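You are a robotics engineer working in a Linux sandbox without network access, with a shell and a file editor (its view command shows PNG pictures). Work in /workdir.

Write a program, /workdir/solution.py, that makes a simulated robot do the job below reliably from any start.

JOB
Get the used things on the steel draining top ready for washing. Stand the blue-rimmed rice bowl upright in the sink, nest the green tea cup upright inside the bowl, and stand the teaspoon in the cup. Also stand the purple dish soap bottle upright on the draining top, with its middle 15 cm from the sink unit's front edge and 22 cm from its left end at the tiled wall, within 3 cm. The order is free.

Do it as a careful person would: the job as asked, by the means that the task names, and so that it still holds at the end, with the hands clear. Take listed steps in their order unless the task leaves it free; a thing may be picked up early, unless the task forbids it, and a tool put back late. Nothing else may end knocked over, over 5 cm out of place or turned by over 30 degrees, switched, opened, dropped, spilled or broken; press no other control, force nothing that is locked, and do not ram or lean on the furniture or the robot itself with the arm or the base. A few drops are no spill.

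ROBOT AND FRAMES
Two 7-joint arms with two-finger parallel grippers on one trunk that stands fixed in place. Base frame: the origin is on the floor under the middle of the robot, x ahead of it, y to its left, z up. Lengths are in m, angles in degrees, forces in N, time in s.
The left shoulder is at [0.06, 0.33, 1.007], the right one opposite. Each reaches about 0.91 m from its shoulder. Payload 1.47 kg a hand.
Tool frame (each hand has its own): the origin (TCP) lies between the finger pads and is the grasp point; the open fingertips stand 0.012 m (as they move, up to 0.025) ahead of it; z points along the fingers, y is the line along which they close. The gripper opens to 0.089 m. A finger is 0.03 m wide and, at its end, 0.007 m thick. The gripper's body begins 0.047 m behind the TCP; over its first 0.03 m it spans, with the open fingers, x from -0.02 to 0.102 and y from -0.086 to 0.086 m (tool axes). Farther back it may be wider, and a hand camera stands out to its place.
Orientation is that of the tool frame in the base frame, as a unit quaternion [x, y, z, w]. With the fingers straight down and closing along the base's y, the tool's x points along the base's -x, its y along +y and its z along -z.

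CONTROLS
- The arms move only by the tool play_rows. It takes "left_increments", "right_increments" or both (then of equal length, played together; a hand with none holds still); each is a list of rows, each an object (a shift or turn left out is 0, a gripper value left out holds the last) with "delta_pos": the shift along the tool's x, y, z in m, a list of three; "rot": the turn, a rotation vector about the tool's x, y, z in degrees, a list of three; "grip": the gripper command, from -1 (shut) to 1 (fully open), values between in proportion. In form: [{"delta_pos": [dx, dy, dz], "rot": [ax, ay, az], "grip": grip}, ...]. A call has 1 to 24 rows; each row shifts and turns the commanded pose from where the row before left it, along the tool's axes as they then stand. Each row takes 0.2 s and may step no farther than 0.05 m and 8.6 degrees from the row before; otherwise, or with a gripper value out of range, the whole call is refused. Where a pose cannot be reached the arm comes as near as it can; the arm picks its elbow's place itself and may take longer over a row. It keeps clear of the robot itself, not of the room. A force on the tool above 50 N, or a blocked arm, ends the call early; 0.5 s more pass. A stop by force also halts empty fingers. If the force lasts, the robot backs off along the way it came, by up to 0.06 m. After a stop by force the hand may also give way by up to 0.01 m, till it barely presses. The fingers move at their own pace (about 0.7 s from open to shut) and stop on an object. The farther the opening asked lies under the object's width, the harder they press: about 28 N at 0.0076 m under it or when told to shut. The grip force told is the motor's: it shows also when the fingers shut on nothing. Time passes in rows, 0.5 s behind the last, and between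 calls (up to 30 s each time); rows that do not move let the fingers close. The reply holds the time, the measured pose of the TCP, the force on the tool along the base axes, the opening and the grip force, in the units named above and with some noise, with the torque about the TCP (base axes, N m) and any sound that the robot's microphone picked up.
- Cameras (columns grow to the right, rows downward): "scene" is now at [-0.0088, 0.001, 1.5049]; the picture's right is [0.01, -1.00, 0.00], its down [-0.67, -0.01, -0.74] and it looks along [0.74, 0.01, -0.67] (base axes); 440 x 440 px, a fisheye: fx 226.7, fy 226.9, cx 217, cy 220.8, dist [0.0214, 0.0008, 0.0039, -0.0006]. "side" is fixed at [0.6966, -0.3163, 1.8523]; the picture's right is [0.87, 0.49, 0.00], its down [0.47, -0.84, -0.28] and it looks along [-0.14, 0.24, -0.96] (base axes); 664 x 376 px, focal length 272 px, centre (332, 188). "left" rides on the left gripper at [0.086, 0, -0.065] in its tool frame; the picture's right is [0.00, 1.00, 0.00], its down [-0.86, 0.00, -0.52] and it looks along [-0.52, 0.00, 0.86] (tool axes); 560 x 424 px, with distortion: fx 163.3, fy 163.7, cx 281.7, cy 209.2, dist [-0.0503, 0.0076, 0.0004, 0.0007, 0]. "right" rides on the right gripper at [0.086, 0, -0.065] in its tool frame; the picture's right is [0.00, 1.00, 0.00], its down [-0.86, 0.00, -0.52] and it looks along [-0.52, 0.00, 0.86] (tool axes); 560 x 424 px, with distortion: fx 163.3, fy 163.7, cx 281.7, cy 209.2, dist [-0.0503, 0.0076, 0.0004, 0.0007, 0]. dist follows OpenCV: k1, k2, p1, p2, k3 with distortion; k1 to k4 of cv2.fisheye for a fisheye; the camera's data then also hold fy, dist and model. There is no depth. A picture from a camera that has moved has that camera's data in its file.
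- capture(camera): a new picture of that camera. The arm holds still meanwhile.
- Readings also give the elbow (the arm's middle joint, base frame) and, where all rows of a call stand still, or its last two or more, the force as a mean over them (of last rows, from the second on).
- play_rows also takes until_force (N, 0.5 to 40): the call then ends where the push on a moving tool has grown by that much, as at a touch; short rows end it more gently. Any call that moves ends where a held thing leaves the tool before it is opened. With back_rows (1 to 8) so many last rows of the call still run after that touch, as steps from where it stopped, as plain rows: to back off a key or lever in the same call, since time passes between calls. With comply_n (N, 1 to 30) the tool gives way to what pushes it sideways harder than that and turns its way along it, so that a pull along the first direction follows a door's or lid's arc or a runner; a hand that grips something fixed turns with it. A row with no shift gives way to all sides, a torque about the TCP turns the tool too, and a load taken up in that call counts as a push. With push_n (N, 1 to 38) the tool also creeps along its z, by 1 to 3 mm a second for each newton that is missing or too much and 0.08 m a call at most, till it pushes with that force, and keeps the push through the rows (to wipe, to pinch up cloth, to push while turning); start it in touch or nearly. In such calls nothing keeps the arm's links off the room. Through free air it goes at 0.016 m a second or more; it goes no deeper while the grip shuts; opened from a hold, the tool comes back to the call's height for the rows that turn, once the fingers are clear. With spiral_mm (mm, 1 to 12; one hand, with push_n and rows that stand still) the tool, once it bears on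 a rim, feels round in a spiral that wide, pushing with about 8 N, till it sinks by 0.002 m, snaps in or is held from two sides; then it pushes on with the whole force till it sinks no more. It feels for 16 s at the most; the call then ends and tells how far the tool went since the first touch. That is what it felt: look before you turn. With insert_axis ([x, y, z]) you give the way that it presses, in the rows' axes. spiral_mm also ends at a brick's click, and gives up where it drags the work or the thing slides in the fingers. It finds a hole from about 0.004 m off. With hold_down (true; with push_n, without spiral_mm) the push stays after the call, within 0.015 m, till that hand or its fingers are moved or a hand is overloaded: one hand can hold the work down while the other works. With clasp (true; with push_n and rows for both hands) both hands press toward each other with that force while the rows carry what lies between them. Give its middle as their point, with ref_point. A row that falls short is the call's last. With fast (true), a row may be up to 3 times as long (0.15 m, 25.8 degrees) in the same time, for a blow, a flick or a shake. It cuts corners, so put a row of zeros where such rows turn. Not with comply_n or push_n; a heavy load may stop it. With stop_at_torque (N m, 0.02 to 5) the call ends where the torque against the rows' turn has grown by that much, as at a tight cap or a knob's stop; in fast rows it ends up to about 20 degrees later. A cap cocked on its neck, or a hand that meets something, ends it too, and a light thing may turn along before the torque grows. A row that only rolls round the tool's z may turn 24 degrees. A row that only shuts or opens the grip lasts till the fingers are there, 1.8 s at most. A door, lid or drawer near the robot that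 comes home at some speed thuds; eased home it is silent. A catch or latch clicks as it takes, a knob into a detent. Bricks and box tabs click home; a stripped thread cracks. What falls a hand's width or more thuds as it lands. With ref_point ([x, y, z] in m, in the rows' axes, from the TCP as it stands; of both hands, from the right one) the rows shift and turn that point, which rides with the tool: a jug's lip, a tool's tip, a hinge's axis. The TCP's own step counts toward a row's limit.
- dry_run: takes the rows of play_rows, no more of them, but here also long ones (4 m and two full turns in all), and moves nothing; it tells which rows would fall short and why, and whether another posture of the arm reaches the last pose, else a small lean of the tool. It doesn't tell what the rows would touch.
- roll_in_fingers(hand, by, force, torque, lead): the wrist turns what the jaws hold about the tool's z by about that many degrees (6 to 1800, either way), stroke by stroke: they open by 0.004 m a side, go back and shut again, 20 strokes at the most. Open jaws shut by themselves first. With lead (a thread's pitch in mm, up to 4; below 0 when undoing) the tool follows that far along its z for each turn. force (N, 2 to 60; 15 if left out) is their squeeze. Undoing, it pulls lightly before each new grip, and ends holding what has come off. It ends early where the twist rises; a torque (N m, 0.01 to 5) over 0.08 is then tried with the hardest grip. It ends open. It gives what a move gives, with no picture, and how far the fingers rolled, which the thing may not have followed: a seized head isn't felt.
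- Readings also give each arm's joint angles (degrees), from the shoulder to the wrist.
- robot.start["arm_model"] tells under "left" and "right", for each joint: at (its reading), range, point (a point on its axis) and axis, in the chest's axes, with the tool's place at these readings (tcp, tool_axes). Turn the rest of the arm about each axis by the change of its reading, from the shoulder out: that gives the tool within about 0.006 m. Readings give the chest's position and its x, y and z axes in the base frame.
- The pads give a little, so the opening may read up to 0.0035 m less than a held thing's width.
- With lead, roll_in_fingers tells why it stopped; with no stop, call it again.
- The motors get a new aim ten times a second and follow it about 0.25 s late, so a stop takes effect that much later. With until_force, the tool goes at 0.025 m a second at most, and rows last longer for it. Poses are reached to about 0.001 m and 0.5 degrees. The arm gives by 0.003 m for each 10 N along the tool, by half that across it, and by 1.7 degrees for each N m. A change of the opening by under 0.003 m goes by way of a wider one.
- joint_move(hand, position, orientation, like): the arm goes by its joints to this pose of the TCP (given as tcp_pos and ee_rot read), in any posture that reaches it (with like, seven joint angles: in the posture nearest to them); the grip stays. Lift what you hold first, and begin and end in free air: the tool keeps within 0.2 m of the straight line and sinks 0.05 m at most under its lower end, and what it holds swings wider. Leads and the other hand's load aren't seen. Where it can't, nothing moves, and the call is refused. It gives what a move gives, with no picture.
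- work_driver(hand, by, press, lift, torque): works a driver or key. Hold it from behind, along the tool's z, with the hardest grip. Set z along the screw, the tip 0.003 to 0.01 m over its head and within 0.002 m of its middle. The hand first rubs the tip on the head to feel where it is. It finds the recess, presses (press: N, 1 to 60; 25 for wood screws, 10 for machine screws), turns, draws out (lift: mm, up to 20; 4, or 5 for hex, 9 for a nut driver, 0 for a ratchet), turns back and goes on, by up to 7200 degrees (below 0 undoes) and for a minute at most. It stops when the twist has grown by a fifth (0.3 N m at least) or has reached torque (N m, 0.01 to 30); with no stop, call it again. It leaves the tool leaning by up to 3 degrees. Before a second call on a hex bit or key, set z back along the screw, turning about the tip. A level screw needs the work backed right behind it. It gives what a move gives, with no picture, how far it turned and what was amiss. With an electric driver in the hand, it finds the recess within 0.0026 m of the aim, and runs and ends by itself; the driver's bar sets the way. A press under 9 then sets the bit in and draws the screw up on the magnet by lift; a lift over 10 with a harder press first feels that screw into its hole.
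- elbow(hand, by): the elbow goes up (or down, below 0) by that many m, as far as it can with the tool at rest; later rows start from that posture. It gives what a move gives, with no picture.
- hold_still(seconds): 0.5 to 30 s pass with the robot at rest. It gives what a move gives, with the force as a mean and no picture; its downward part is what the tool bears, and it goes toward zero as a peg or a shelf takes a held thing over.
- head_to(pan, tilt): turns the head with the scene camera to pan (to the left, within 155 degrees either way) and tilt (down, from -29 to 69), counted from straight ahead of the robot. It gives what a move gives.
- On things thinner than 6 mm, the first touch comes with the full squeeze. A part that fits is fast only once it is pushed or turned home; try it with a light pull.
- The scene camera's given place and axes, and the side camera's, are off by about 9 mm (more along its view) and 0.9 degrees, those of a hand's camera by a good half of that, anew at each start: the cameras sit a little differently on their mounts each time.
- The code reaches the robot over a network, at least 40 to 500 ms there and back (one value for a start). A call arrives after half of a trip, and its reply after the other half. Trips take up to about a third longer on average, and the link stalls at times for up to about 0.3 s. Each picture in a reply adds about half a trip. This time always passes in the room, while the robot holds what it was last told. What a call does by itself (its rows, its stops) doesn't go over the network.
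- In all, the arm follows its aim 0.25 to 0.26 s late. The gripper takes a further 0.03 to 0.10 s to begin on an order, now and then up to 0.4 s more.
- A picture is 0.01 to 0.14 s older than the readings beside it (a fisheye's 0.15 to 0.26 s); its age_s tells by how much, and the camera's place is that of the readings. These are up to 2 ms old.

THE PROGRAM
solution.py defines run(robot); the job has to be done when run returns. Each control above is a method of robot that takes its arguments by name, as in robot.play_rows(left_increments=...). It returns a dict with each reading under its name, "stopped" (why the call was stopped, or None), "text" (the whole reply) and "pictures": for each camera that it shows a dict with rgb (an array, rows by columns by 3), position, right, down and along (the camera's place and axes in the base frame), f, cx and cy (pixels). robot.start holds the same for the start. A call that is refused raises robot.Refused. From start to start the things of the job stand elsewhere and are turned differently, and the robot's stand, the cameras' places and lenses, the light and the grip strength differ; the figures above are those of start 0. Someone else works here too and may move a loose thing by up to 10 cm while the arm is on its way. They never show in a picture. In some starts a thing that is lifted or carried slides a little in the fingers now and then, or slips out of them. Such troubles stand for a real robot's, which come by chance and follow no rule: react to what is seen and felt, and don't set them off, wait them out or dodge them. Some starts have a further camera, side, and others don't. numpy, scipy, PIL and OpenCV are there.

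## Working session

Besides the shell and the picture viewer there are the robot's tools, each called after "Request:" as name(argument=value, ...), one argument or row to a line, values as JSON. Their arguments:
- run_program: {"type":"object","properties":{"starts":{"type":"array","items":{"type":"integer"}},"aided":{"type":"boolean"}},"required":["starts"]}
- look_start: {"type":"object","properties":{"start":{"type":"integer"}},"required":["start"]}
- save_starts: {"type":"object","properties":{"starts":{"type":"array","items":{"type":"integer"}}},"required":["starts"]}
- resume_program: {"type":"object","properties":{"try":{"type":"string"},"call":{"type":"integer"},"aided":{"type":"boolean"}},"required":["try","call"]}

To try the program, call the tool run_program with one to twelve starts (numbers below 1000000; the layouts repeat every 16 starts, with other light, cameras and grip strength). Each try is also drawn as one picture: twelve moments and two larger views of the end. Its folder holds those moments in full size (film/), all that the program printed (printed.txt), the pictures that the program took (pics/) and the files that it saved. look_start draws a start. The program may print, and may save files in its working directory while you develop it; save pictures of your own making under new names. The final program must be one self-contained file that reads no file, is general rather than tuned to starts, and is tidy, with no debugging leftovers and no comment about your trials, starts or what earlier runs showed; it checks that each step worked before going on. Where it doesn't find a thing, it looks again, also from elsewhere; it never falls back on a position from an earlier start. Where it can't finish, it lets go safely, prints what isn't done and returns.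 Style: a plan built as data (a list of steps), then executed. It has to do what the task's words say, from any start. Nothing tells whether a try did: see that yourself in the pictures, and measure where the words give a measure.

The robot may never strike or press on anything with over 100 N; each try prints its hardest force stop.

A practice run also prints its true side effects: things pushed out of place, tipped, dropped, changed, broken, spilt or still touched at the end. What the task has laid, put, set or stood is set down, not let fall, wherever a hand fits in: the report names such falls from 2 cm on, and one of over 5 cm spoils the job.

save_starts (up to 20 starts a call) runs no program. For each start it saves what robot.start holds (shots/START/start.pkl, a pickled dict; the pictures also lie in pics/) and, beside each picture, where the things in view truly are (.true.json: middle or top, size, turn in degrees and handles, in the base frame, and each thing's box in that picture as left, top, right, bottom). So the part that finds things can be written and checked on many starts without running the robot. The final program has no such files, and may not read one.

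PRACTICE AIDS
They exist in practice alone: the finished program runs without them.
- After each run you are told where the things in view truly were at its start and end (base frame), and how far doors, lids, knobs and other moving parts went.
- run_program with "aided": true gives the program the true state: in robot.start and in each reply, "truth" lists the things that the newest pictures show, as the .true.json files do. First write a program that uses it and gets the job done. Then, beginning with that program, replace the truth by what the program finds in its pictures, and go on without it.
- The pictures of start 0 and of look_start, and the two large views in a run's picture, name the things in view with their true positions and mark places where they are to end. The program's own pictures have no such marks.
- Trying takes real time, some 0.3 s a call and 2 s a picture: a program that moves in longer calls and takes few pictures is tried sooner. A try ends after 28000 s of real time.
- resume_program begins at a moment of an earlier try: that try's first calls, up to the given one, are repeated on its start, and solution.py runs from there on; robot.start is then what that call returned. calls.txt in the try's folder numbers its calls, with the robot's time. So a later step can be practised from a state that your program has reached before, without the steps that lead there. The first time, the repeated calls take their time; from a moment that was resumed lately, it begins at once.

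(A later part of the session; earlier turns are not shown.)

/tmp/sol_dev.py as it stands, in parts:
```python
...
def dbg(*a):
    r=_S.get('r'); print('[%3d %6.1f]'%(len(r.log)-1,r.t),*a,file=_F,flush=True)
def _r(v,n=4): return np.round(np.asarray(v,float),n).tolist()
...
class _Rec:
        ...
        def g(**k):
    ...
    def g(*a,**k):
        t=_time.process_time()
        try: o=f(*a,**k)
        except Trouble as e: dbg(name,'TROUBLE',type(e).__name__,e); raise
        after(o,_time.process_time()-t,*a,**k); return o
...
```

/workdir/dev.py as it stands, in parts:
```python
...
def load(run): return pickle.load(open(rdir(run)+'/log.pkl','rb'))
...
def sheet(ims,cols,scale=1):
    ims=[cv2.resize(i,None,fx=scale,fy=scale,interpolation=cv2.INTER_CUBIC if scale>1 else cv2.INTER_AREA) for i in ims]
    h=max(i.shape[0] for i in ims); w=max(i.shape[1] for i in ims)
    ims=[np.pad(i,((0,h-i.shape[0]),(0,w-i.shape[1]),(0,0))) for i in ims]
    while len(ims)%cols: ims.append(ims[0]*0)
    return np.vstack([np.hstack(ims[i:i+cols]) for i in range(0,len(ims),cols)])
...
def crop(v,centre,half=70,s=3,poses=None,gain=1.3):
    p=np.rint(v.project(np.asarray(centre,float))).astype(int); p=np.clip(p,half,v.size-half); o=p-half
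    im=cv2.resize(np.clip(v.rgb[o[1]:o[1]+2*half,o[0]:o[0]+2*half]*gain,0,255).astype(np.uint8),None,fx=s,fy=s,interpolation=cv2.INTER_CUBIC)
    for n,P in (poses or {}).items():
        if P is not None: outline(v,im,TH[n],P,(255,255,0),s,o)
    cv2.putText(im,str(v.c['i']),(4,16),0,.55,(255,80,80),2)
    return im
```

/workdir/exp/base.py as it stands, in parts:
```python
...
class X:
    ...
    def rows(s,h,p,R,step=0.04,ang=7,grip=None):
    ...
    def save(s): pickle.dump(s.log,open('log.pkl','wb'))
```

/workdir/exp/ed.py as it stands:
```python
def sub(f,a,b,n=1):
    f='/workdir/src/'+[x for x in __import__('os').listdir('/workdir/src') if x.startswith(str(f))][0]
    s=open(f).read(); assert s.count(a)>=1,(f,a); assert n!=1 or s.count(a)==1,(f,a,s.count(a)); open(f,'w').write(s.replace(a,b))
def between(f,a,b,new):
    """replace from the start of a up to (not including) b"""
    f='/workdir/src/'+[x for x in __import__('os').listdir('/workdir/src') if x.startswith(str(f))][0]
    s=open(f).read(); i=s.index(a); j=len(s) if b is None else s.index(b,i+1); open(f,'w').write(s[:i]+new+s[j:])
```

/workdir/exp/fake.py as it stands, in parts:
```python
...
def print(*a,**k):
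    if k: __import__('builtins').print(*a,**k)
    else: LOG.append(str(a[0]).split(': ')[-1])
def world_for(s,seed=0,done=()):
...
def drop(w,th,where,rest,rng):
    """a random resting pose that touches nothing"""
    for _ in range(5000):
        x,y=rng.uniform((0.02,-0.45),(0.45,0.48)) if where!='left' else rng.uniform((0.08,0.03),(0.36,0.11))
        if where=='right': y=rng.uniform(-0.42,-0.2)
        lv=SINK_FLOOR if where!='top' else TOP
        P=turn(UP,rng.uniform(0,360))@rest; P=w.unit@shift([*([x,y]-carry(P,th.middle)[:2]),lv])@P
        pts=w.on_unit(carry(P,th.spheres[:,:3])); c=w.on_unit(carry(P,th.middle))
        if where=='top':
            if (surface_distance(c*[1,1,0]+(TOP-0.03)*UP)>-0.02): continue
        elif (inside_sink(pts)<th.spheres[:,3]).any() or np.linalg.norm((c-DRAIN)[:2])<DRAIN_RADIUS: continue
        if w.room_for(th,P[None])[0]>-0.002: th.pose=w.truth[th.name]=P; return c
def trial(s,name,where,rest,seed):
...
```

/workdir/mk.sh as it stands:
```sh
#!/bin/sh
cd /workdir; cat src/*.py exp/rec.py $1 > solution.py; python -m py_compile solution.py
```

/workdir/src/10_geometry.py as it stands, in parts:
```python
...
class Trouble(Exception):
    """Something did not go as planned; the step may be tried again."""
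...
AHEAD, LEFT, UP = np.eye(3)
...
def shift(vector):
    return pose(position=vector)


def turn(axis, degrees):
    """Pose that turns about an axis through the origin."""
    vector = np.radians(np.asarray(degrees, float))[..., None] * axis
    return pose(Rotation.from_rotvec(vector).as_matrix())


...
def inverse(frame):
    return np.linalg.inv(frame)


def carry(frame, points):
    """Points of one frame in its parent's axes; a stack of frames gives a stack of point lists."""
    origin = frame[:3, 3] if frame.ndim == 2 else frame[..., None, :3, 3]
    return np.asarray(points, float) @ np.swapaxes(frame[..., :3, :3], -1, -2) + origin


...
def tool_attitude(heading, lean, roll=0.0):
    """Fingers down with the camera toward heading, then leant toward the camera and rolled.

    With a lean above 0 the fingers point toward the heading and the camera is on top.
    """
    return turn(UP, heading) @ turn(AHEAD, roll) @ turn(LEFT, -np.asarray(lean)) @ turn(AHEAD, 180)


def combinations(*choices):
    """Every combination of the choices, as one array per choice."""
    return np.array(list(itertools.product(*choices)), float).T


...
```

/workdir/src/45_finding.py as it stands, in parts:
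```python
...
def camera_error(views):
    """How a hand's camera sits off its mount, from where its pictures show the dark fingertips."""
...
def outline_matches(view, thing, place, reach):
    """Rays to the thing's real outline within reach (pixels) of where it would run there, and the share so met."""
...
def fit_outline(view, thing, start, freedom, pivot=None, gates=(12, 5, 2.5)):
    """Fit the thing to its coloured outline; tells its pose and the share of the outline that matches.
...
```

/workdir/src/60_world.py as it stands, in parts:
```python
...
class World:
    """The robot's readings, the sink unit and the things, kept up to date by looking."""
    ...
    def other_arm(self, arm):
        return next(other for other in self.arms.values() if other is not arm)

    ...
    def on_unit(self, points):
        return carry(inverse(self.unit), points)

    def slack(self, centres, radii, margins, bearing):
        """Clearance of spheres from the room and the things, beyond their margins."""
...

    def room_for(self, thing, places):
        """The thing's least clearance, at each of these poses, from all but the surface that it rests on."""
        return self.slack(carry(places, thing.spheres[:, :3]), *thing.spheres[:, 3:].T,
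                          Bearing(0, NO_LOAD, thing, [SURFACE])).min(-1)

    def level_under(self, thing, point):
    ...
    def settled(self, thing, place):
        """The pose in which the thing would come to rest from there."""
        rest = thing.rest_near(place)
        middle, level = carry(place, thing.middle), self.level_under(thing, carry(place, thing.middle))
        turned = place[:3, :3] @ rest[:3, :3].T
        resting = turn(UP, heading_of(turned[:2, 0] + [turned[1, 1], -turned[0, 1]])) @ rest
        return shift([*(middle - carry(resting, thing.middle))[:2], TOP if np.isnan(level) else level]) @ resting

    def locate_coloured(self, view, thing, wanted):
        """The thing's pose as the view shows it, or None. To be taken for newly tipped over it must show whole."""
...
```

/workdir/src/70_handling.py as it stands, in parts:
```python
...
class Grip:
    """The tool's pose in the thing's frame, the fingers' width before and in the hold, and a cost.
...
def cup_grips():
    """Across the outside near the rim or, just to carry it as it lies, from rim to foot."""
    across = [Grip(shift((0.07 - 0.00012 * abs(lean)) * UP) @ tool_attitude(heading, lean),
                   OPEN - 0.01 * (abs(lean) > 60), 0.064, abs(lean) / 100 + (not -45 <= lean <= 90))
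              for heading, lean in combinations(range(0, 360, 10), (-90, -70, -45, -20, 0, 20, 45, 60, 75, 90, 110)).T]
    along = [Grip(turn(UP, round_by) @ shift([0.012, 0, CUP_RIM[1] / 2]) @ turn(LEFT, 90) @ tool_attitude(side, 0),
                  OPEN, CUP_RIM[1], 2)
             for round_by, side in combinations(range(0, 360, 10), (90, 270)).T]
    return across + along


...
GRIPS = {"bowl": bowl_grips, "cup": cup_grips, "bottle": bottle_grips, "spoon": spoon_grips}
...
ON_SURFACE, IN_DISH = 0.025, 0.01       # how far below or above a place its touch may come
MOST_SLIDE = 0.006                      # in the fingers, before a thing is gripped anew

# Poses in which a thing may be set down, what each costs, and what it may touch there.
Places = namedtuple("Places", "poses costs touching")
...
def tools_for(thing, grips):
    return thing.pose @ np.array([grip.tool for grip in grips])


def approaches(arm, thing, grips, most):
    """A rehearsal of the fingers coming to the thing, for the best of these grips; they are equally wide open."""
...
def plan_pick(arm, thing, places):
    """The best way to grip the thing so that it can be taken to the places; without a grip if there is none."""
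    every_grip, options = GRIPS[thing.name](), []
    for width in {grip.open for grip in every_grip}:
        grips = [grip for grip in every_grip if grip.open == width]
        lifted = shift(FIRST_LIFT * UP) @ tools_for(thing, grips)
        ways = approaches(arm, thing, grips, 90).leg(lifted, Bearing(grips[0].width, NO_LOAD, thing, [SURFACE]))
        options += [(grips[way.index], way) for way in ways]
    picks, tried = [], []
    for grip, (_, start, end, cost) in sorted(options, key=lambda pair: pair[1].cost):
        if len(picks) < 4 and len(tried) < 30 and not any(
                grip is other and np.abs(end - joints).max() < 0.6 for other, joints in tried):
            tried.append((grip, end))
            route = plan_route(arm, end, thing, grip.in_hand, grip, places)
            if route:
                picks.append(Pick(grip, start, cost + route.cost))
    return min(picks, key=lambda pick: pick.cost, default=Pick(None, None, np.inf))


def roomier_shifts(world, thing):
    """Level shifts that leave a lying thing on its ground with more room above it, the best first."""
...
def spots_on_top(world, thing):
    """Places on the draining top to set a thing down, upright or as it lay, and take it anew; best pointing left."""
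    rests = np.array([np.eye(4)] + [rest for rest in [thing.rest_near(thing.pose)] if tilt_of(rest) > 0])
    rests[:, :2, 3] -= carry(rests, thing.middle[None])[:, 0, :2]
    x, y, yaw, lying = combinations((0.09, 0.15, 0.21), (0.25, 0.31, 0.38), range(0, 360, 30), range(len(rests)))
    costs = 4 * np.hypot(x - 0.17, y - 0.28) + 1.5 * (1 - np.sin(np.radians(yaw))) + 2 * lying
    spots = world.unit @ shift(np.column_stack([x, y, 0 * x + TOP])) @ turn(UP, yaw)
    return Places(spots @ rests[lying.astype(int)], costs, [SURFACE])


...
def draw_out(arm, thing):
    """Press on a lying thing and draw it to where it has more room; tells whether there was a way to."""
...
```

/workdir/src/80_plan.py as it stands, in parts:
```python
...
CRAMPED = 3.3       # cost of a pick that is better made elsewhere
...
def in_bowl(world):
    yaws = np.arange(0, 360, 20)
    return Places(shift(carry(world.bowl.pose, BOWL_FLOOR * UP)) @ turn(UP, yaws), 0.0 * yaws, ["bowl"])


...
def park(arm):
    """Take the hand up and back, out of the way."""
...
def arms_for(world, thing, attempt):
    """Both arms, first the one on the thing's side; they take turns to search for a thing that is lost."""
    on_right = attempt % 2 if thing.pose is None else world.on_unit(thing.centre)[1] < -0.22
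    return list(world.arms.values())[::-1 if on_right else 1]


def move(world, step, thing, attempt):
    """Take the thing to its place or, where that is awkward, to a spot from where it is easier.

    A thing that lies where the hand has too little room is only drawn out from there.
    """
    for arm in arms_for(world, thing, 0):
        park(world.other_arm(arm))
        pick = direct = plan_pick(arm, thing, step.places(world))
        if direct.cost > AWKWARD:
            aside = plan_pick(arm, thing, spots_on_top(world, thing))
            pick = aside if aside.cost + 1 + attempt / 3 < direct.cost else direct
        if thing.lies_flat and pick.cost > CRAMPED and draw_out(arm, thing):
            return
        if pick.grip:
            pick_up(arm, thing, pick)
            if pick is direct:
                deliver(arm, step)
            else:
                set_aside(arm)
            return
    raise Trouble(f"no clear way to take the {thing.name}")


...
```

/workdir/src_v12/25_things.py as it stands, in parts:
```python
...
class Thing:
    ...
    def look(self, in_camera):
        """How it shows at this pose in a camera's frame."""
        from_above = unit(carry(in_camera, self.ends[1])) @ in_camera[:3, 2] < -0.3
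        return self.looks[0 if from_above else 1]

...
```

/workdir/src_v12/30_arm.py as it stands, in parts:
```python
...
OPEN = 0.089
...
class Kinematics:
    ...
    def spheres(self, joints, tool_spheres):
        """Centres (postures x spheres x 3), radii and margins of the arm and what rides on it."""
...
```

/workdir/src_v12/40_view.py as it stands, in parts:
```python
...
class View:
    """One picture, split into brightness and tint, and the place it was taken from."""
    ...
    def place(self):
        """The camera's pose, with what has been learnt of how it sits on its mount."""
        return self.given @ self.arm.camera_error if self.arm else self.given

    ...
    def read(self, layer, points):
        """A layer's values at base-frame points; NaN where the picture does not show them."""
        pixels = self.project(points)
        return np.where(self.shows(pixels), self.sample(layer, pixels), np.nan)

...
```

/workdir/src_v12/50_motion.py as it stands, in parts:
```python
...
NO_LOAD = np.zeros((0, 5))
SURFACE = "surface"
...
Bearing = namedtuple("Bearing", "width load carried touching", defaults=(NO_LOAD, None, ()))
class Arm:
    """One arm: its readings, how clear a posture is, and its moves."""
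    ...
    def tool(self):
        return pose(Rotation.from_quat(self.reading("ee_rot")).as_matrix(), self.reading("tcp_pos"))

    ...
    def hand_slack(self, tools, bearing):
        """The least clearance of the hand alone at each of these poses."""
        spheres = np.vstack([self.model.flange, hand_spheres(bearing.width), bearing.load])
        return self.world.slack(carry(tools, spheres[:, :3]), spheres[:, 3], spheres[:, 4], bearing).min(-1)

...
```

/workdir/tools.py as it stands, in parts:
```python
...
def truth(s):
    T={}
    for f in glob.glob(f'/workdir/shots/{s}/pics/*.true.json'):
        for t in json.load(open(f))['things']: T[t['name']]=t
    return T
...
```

View /workdir/pics/t.png

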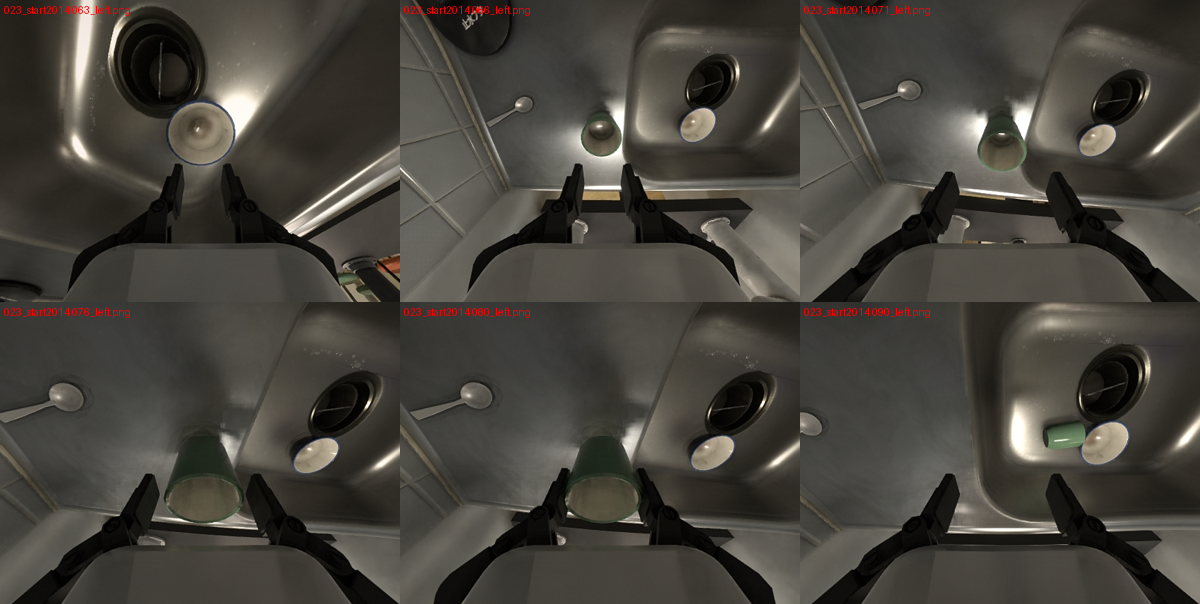

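```bash
cd /workdir && ./mk.sh && sed -n 70,200p exp/fake.py; cat > /tmp/b1.py <<'E'
exec(open('/workdir/exp/fake.py').read().split("if __name__")[0])
P=__import__('builtins').print
for flip in (0,180):
    w=world_for(46,0,('bowl',))
    w.bowl.pose=w.truth['bowl']=shift([.516,-.127,.64])
    T=turn(UP,11+180+flip)@w.cup.rests[1]; T=shift([*(np.array([.528,-.032])-carry(T,w.cup.middle)[:2]),.64])@T
    w.cup.pose=w.truth['cup']=T; P('axis',np.round(T[:3,2],2),'room',w.room_for(w.cup,T[None]))
    for a in w.arms.values():
        G=GRIPS['cup']()
        for wd in {g.open for g in G}:
            gs=[g for g in G if g.open==wd]; tools=tools_for(w.cup,gs); sl=np.where(tools[:,2,2]<0,a.hand_slack(tools,Bearing(wd,touching=[SURFACE,'cup'])),-1)
            ap=approaches(a,w.cup,gs,90)
            P(a.name,wd,'hand ok',(sl>0).sum(),'max %.4f'%sl.max(),'approaches',len(ap.index))
        P(plan_pick(a,w.cup,in_bowl(w)).cost,plan_pick(a,w.cup,spots_on_top(w,w.cup)).cost,len(roomier_shifts(w,w.cup)))
E
python /tmp/b1.py
```

```text
def trial(s,name,where,rest,seed):
    order=[st.thing for st in PLAN]; w=world_for(s,seed,order[:order.index(name)]); th=w.things[name]
    c=drop(w,th,where,th.rests[rest],np.random.default_rng(seed)); t=time.time(); ax=np.diff(carry(th.pose,th.ends),axis=0)[0]
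    ok=carry_out(w,PLAN[order.index(name)])
    L=[k for k,_ in itertools.groupby(LOG)]
    print('OK  ' if ok else 'FAIL',s,name,where,rest,seed,np.round(c[:2],3),'ax%d'%heading_of(ax),'%.0fs'%(time.time()-t),'|',' ; '.join(L)[:260],flush=True)
    return ok
if __name__=='__main__':
    name,where,rest=sys.argv[1],sys.argv[2],int(sys.argv[3])
    for seed in range(int(sys.argv[4]),int(sys.argv[5])): trial(seed%16,name,where,rest,seed)Traceback (most recent call last):
  File "/tmp/b1.py", line 1, in <module>
    exec(open('/workdir/exp/fake.py').read().split("if __name__")[0])
    ~~~~^^^^^^^^^^^^^^^^^^^^^^^^^^^^^^^^^^^^^^^^^^^^^^^^^^^^^^^^^^^^^
  File "<string>", line 2
    exec(open('/workdir/exp/offline.py').read().split("
                                                      ^
SyntaxError: unterminated string literal (detected at line 2)
```

```bash
cd /workdir && sed -i '1s/.*/exec(open("\/workdir\/exp\/fake.py").read().rsplit("if __name__",1)[0])/' /tmp/b1.py && python /tmp/b1.py
```

```text
axis [-0.19  0.98  0.03] room [-0.001]
left 0.079 hand ok 17 max 0.0043 approaches 150
left 0.089 hand ok 0 max -0.0061 approaches 0
inf 5.002711429145155 0
right 0.079 hand ok 17 max 0.0043 approaches 142
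right 0.089 hand ok 0 max -0.0061 approaches 0
inf 5.254470295985865 0
axis [ 0.19 -0.98  0.03] room [-0.0047]
left 0.079 hand ok 9 max 0.0040 approaches 92
left 0.089 hand ok 0 max -0.0070 approaches 0
inf inf 0
right 0.079 hand ok 9 max 0.0040 approaches 98
right 0.089 hand ok 0 max -0.0070 approaches 0
inf inf 0
```

```bash
cd /workdir && cat > exp/pics.py <<'E'
exec(open('/workdir/dev.py').read())
import json,glob
from PIL import Image
class _A:
    def __init__(s,name): s.name=name; s.camera_error=np.eye(4); s.o=OPEN
    def reading(s,w): return s.o
def pic(d,k,cam):
    p=json.load(open('%s/pics/%03d_%s.json'%(d,k,cam))); p['rgb']=np.array(Image.open('%s/pics/%03d_%s.png'%(d,k,cam)).convert('RGB')); return p
def views(d,cam):
    a=_A(cam); ks=sorted(int(f.split('/')[-1][:3]) for f in glob.glob('%s/pics/*_%s.png'%(d,cam)))
    a.camera_error=camera_error([View(pic(d,k,cam),a) for k in ks[:2]]); return a,ks
E
cat > /tmp/b2.py <<'E'
exec(open('/workdir/exp/pics.py').read())
d='runs/023_start2014'; a,ks=views(d,'left')
class R:
    class Refused(Exception): pass
    start=start(46)
w=World(R()); w.unit=shift([.345,0,0]); w.surveyed=True; c=np.array([.528,-.032,.67]); ims=[]
w.bowl.pose=shift([.516,-.127,.64])
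for k in ks:
    if k<85 or len(ims)>11: continue
    v=View(pic(d,k,'left'),a); dist=np.linalg.norm(v.place[:3,3]-c)
    if dist>.42: continue
    w.cup.pose=None; F=w.locate_coloured(v,w.cup,True)
    if F is None: print(k,None); continue
    G=F@shift(.078*UP)@turn(F[2,:3],180); G,m=fit_outline(v,w.cup,w.settled(w.cup,G),[.05,.05,0,0,0,40])
    print(k,'d%.2f'%dist,np.round(1000*(carry(F,[0,0,.039])-c),1),np.round(F[:3,2],2),'%.2f'%outline_matches(v,w.cup,F,1)[1],'flip',np.round(1000*(carry(G,[0,0,.039])-c),1),'%.2f'%m,w.cup.look(inverse(v.place)@F) is w.cup.looks[0])
    ims.append(crop(v,c,45,2,{'cup':F}))
save('t',sheet(ims,6))
E
python /tmp/b2.py
```

```text
90 d0.32 [-1.1 -0.7  0.4] [ 0.22 -0.97  0.03] 0.85 flip [6.3 0.2 0.4] 0.34 FalseTraceback (most recent call last):
  File "/tmp/b2.py", line 16, in <module>
    ims.append(crop(v,c,45,2,{'cup':F}))
               ~~~~^^^^^^^^^^^^^^^^^^^^
  File "<string>", line 75, in crop
AttributeError: 'View' object has no attribute 'rgb'
```

View /workdir/pics/t.png

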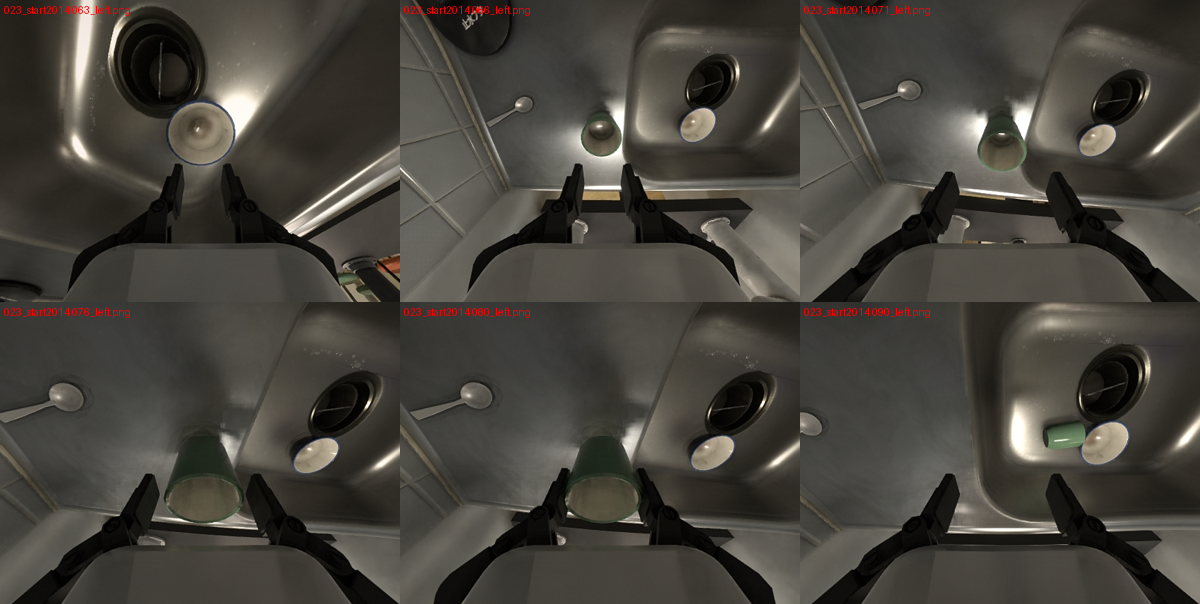

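```bash
cd /workdir && python - <<'E'
from PIL import Image, ImageDraw
import glob
fs=sorted(glob.glob('runs/023_start2004/pics/*_left.png')+glob.glob('runs/023_start2004/pics/*_right.png'))
fs=[f for f in fs if int(f.split('/')[-1][:3])>55][:112:2]
w,h,cols=190,144,8; im=Image.new('RGB',(w*cols,h*((len(fs)+cols-1)//cols)))
for k,f in enumerate(fs):
    a=Image.open(f).crop((100,20,460,293)).resize((w,h)); ImageDraw.Draw(a).text((4,4),f.split('/')[-1][:5],fill='red'); im.paste(a,(k%cols*w,k//cols*h))
im.save('pics/t.png')
E
```

```text
(no output)
```

View /workdir/pics/t.png

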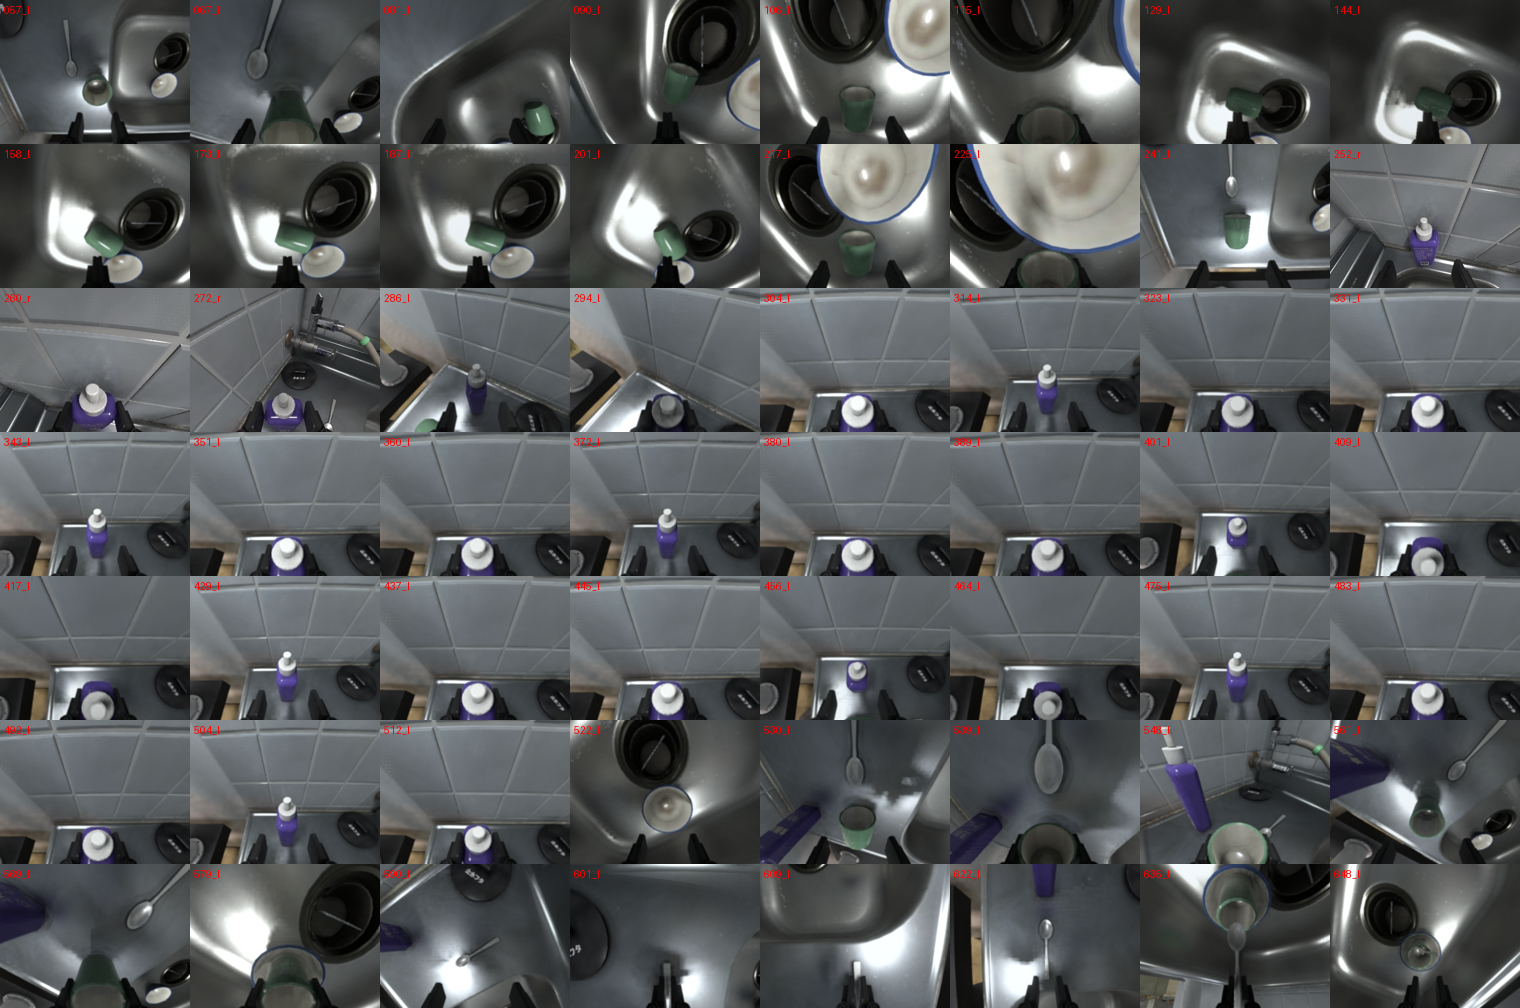

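```bash
cd /workdir && cp -r src src_v13 && python - <<'E'
exec(open('exp/ed.py').read())
sub(70,'''    """Across the outside near the rim or, just to carry it as it lies, from rim to foot."""''','''    """Across the outside near the rim or, just to carry it as it lies, lower down or from rim to foot."""''')
sub(70,'''    along = [Grip(turn(UP, round_by)''','''    lower = [Grip(shift(height * UP) @ tool_attitude(heading, lean) @ shift(-0.008 * UP), OPEN - 0.01, 0.06,
                  1.9 - 10 * height)
             for heading, lean, height in combinations(range(0, 360, 10), (-110, -90, 90, 110), (0.04, 0.022)).T]
    along = [Grip(turn(UP, round_by)''')
sub(70,"return across + along","return across + lower + along")
sub(60,'''    def room_for(self, thing, places):
        """The thing's least clearance, at each of these poses, from all but the surface that it rests on."""
        return self.slack(carry(places, thing.spheres[:, :3]), *thing.spheres[:, 3:].T,
                          Bearing(0, NO_LOAD, thing, [SURFACE])).min(-1)
''','''    def room_for(self, thing, places, touching=(SURFACE,)):
        """The thing's least clearance, at each of these poses, from all but what it rests on."""
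        return self.slack(carry(places, thing.spheres[:, :3]), *thing.spheres[:, 3:].T,
                          Bearing(0, NO_LOAD, thing, touching)).min(-1)
''')
sub(80,'''    for arm in arms_for(world, thing, 0):
        park(world.other_arm(arm))
        pick = direct = plan_pick(arm, thing, step.places(world))
''','''    places = step.places(world)
    if world.room_for(thing, places.poses, places.touching).max() < 0:
        raise Trouble(f"the place for the {thing.name} is not free")
    for arm in arms_for(world, thing, 0):
        park(world.other_arm(arm))
        pick = direct = plan_pick(arm, thing, places)
''')
sub(80,'''        if thing.lies_flat and pick.cost > CRAMPED and draw_out(arm, thing):
''','''        cramped = pick.cost > CRAMPED if thing is world.spoon else pick.grip is None
        if cramped and thing.lies_flat and draw_out(arm, thing):
''')
s=open('exp/fake.py').read()
s=s.replace("        if w.room_for(th,P[None])[0]>-0.002:","        r=w.room_for(th,P[None])[0]\n        if r>-0.003 and (where!='near' or r<0.008):")
open('exp/fake.py','w').write(s)
E
./mk.sh; python /tmp/b1.py; (timeout 500 python exp/fake.py cup near 1 0 12 > /tmp/f1.txt 2>&1 & timeout 500 python exp/fake.py cup sink 1 20 32 > /tmp/f2.txt 2>&1; wait); cut -c1-190 /tmp/f1.txt /tmp/f2.txt
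```

```text
axis [-0.19  0.98  0.03] room [-0.001]
left 0.079 hand ok 35 max 0.0138 approaches 159
left 0.089 hand ok 0 max -0.0061 approaches 0
inf 4.974994275415276 0
right 0.079 hand ok 35 max 0.0138 approaches 155
right 0.089 hand ok 0 max -0.0061 approaches 0
inf 5.110278475040491 0
axis [ 0.19 -0.98  0.03] room [-0.0047]
left 0.079 hand ok 52 max 0.0162 approaches 169
left 0.089 hand ok 0 max -0.0070 approaches 0
inf 5.58896828956839 0
right 0.079 hand ok 52 max 0.0162 approaches 165
right 0.089 hand ok 0 max -0.0070 approaches 0
inf 5.946899643527812 0
OK   0 cup near 1 0 [ 0.252 -0.038] ax-114 22s | pick l h-114 tilt 10 w0.060 5.6 ; set [0.15 0.25 0.83] t87 ; pick l h   5 tilt 23 w0.064 2.9 ; set [0.15 0.25 0.84] t0 ; pick l h  69 tilt  0
OK   1 cup near 1 1 [0.141 0.001] ax-96 27s | pick l h -89 tilt 29 w0.060 5.8 ; set [0.15 0.25 0.83] t88 ; pick l h   0 tilt 13 w0.064 3.1 ; set [0.15 0.25 0.84] t0 ; pick l h  69 tilt  0 w0
OK   2 cup near 1 2 [0.142 0.003] ax-129 18s | pick l h-125 tilt 24 w0.060 6.4 ; set [0.09 0.25 0.83] t88 ; pick l h 140 tilt 43 w0.064 3.2 ; set [ 0.17 -0.1   0.69] t0
OK   3 cup near 1 3 [ 0.14  -0.185] ax-30 39s | pick l h-121 tilt 20 w0.078 7.0 ; set [0.15 0.25 0.83] t87 ; pick l h   0 tilt 20 w0.064 4.1 ; set [0.15 0.25 0.83] t87 ; pick l h   0 tilt 20
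OK   4 cup near 1 4 [ 0.188 -0.007] ax61 19s | pick l h  61 tilt 10 w0.064 5.1 ; set [0.15 0.25 0.83] t87 ; pick l h   0 tilt 20 w0.064 4.0 ; set [0.15 0.25 0.84] t0 ; pick l h  49 tilt  0 w
OK   5 cup near 1 5 [0.138 0.004] ax-117 33s | pick l h-114 tilt 24 w0.060 5.9 ; set [0.15 0.25 0.83] t88 ; pick l h -30 tilt 20 w0.064 4.2 ; set [0.15 0.25 0.83] t87 ; pick l h   0 tilt 20 
OK   6 cup near 1 6 [ 0.218 -0.016] ax49 21s | pick l h  49 tilt 10 w0.064 5.4 ; set [0.21 0.25 0.83] t87 ; pick l h   0 tilt 10 w0.064 4.0 ; set [0.21 0.25 0.84] t0 ; pick l h  79 tilt  0 w
OK   7 cup near 1 7 [ 0.166 -0.197] ax-107 27s | pick l h-107 tilt  2 w0.064 5.9 ; set [0.15 0.25 0.83] t87 ; pick l h   0 tilt 20 w0.064 3.9 ; set [0.15 0.25 0.84] t0 ; pick l h  60 tilt  0
OK   8 cup near 1 8 [ 0.213 -0.193] ax71 28s | pick l h  71 tilt 10 w0.060 6.2 ; set [0.15 0.25 0.83] t87 ; pick l h   0 tilt 20 w0.064 3.9 ; set [0.15 0.25 0.84] t0 ; pick l h  99 tilt  0 w
OK   9 cup near 1 9 [0.208 0.001] ax-66 26s | pick l h -66 tilt 10 w0.060 5.6 ; set [0.15 0.25 0.83] t87 ; pick l h   0 tilt 20 w0.064 3.9 ; set [0.15 0.25 0.84] t0 ; pick l h  29 tilt  0 w0
OK   10 cup near 1 10 [ 0.254 -0.055] ax-22 39s | draw [-0.062  0.058] ; pick l h  68 tilt 10 w0.078 5.7 ; set [0.15 0.25 0.83] t87 ; pick l h   2 tilt 16 w0.064 3.1 ; set [0.15 0.25 0.84] t
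OK   11 cup near 1 11 [ 0.199 -0.008] ax109 18s | pick l h 109 tilt 10 w0.064 5.5 ; set [0.21 0.25 0.84] t0 ; pick l h  59 tilt  0 w0.064 1.2 ; set [ 0.17 -0.1   0.69] t0
OK   4 cup sink 1 20 [ 0.245 -0.069] ax-64 21s | pick l h  26 tilt 10 w0.078 6.6 ; set [0.15 0.25 0.83] t87 ; pick l h   0 tilt 20 w0.064 3.9 ; set [0.15 0.25 0.84] t0 ; pick l h  49 tilt  0
OK   5 cup sink 1 21 [ 0.202 -0.345] ax-105 23s | pick r h  71 tilt 24 w0.060 5.7 ; set [0.15 0.25 0.83] t87 ; pick l h   0 tilt 20 w0.064 3.9 ; set [0.15 0.25 0.84] t0 ; pick l h  49 tilt  
OK   6 cup sink 1 22 [ 0.178 -0.265] ax-58 20s | pick r h -58 tilt 10 w0.064 4.6 ; set [0.09 0.25 0.84] t0 ; pick l h -60 tilt  0 w0.064 1.0 ; set [ 0.17 -0.1   0.69] t0
OK   7 cup sink 1 23 [0.187 0.052] ax156 26s | pick l h -23 tilt 10 w0.060 6.1 ; set [0.21 0.25 0.83] t87 ; pick l h -30 tilt 20 w0.064 4.0 ; set [0.15 0.25 0.84] t0 ; pick l h  80 tilt  0 w
OK   8 cup sink 1 24 [ 0.183 -0.286] ax141 26s | pick r h 141 tilt 10 w0.064 5.8 ; set [0.15 0.25 0.83] t87 ; pick l h   2 tilt 16 w0.064 3.0 ; set [0.15 0.25 0.84] t0 ; pick l h  49 tilt  0
OK   9 cup sink 1 25 [0.125 0.054] ax-62 22s | pick l h -62 tilt 20 w0.064 5.7 ; set [0.21 0.25 0.83] t87 ; pick l h   0 tilt 20 w0.064 3.9 ; set [0.15 0.25 0.84] t0 ; pick l h  59 tilt  0 w
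OK   10 cup sink 1 26 [ 0.231 -0.232] ax-65 20s | pick r h -65 tilt  1 w0.064 5.0 ; set [0.09 0.25 0.84] t0 ; pick l h  29 tilt  0 w0.064 1.1 ; set [ 0.17 -0.1   0.69] t0
OK   11 cup sink 1 27 [ 0.359 -0.031] ax142 25s | pick l h -37 tilt 43 w0.064 4.4 ; set [ 0.17 -0.1   0.69] t0
OK   12 cup sink 1 28 [ 0.168 -0.285] ax97 17s | pick r h -73 tilt 43 w0.064 3.3 ; set [ 0.17 -0.1   0.69] t0
OK   13 cup sink 1 29 [ 0.134 -0.33 ] ax-82 31s | pick r h 104 tilt 29 w0.060 6.3 ; set [0.15 0.25 0.83] t87 ; pick l h  29 tilt 20 w0.064 3.9 ; set [0.21 0.25 0.84] t0 ; pick l h  39 tilt  
OK   14 cup sink 1 30 [ 0.16  -0.348] ax53 24s | pick r h  53 tilt 12 w0.064 4.2 ; set [0.21 0.25 0.84] t0 ; pick l h  40 tilt  0 w0.064 1.2 ; set [ 0.17 -0.1   0.69] t0
OK   15 cup sink 1 31 [ 0.323 -0.255] ax62 31s | pick r h  66 tilt 24 w0.060 7.2 ; set [0.15 0.25 0.83] t87 ; pick l h  29 tilt 20 w0.064 3.9 ; set [0.21 0.25 0.84] t0 ; pick l h  69 tilt  0
```

```bash
cd /workdir && python - <<'E'
exec(open('exp/ed.py').read())
sub(70,'''        if len(picks) < 4 and len(tried) < 30 and not any(
                grip is other and np.abs(end - joints).max() < 0.6 for other, joints in tried):
''','''        hopeful = len(picks) < 4 or all(pick.cost > cost + DEAR_ROUTE for pick in picks)
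        known = any(grip is other and np.abs(end - joints).max() < 0.6 for other, joints in tried)
        if hopeful and not known and len(tried) < 30:
''')
sub(70,'''MOST_SLIDE = 0.006                      # in the fingers, before a thing is gripped anew
''','''MOST_SLIDE = 0.006                      # in the fingers, before a thing is gripped anew
DEAR_ROUTE = 2.0                        # cost of a route for which further grips are weighed
''')
sub(70,"+ 2 * lying\n","+ 3 * lying\n")
E
cat > exp/drop.py <<'E'

# practice harness: each thing is let fall once, somewhere on its first carry
_DROP={}; _WHICH=('bowl','cup','spoon','bottle')
_play0=Arm.play
def _play(a,rows,**k):
    if a.held and not k and 'delta_pos' in rows[0] and a.held.name in _WHICH:
        if 'rng' not in _DROP: _DROP['rng']=np.random.default_rng(int(a.world.robot.start['pictures']['scene']['rgb'].sum()))
        left=_DROP.setdefault(a.held.name,_DROP['rng'].uniform(0.04,0.85 if a.held.name=='bottle' else 0.52))
        if left>0:
            for i,r in enumerate(rows):
                left-=np.linalg.norm(r['delta_pos'])
                if left<=0:
                    _DROP[a.held.name]=-1
                    w=min(a.reading('opening')+0.012,OPEN)
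                    _play0(a,rows[:i]+[dict(r,grip=2*w/OPEN-1)]+rows[i+1:i+3]+[{}]*3); _play0(a,[{'grip':-1}])
                    dbg('DROPPED',a.held.name,_r(a.world.on_unit(a.tool[:3,3]),3)); return 'test drop'
            _DROP[a.held.name]=left
    return _play0(a,rows,**k)
Arm.play=_play
E
./mk.sh; (timeout 300 python exp/fake.py cup near 1 3 6 > /tmp/f1.txt 2>&1 & timeout 300 python exp/fake.py cup top 1 20 24 > /tmp/f2.txt 2>&1; wait); cut -c1-170 /tmp/f1.txt /tmp/f2.txt; ./mk.sh exp/drop.py
```

```text
OK   3 cup near 1 3 [ 0.14  -0.185] ax-30 30s | pick l h-121 tilt 20 w0.078 8.0 ; set [0.15 0.25 0.83] t87 ; pick l h   5 tilt 23 w0.064 3.1 ; set [0.21 0.25 0.84] t0 ; p
OK   4 cup near 1 4 [ 0.188 -0.007] ax61 44s | pick l h  61 tilt  1 w0.064 5.5 ; set [0.15 0.25 0.84] t0 ; pick l h  39 tilt  0 w0.064 1.1 ; set [ 0.17 -0.1   0.69] t0
OK   5 cup near 1 5 [0.138 0.004] ax-117 75s | pick l h-117 tilt 10 w0.060 6.6 ; set [0.15 0.25 0.83] t87 ; pick l h   5 tilt 23 w0.064 2.9 ; set [0.15 0.25 0.84] t0 ; pi
OK   4 cup top 1 20 [0.367 0.306] ax-88 37s | pick l h -88 tilt 30 w0.060 6.9 ; set [0.15 0.25 0.83] t87 ; pick l h   2 tilt 16 w0.064 3.1 ; set [0.15 0.25 0.84] t0 ; pic
OK   5 cup top 1 21 [0.058 0.137] ax-96 10s | pick l h  59 tilt 68 w0.064 2.1 ; set [ 0.17 -0.1   0.69] t0
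OK   6 cup top 1 22 [0.179 0.401] ax50 53s | pick l h  39 tilt 36 w0.060 5.6 ; set [0.21 0.25 0.83] t87 ; pick l h   2 tilt 16 w0.064 3.1 ; set [0.15 0.25 0.84] t0 ; pick
OK   7 cup top 1 23 [0.069 0.158] ax-142 9s | pick l h  37 tilt 67 w0.064 1.8 ; set [ 0.17 -0.1   0.69] t0
```

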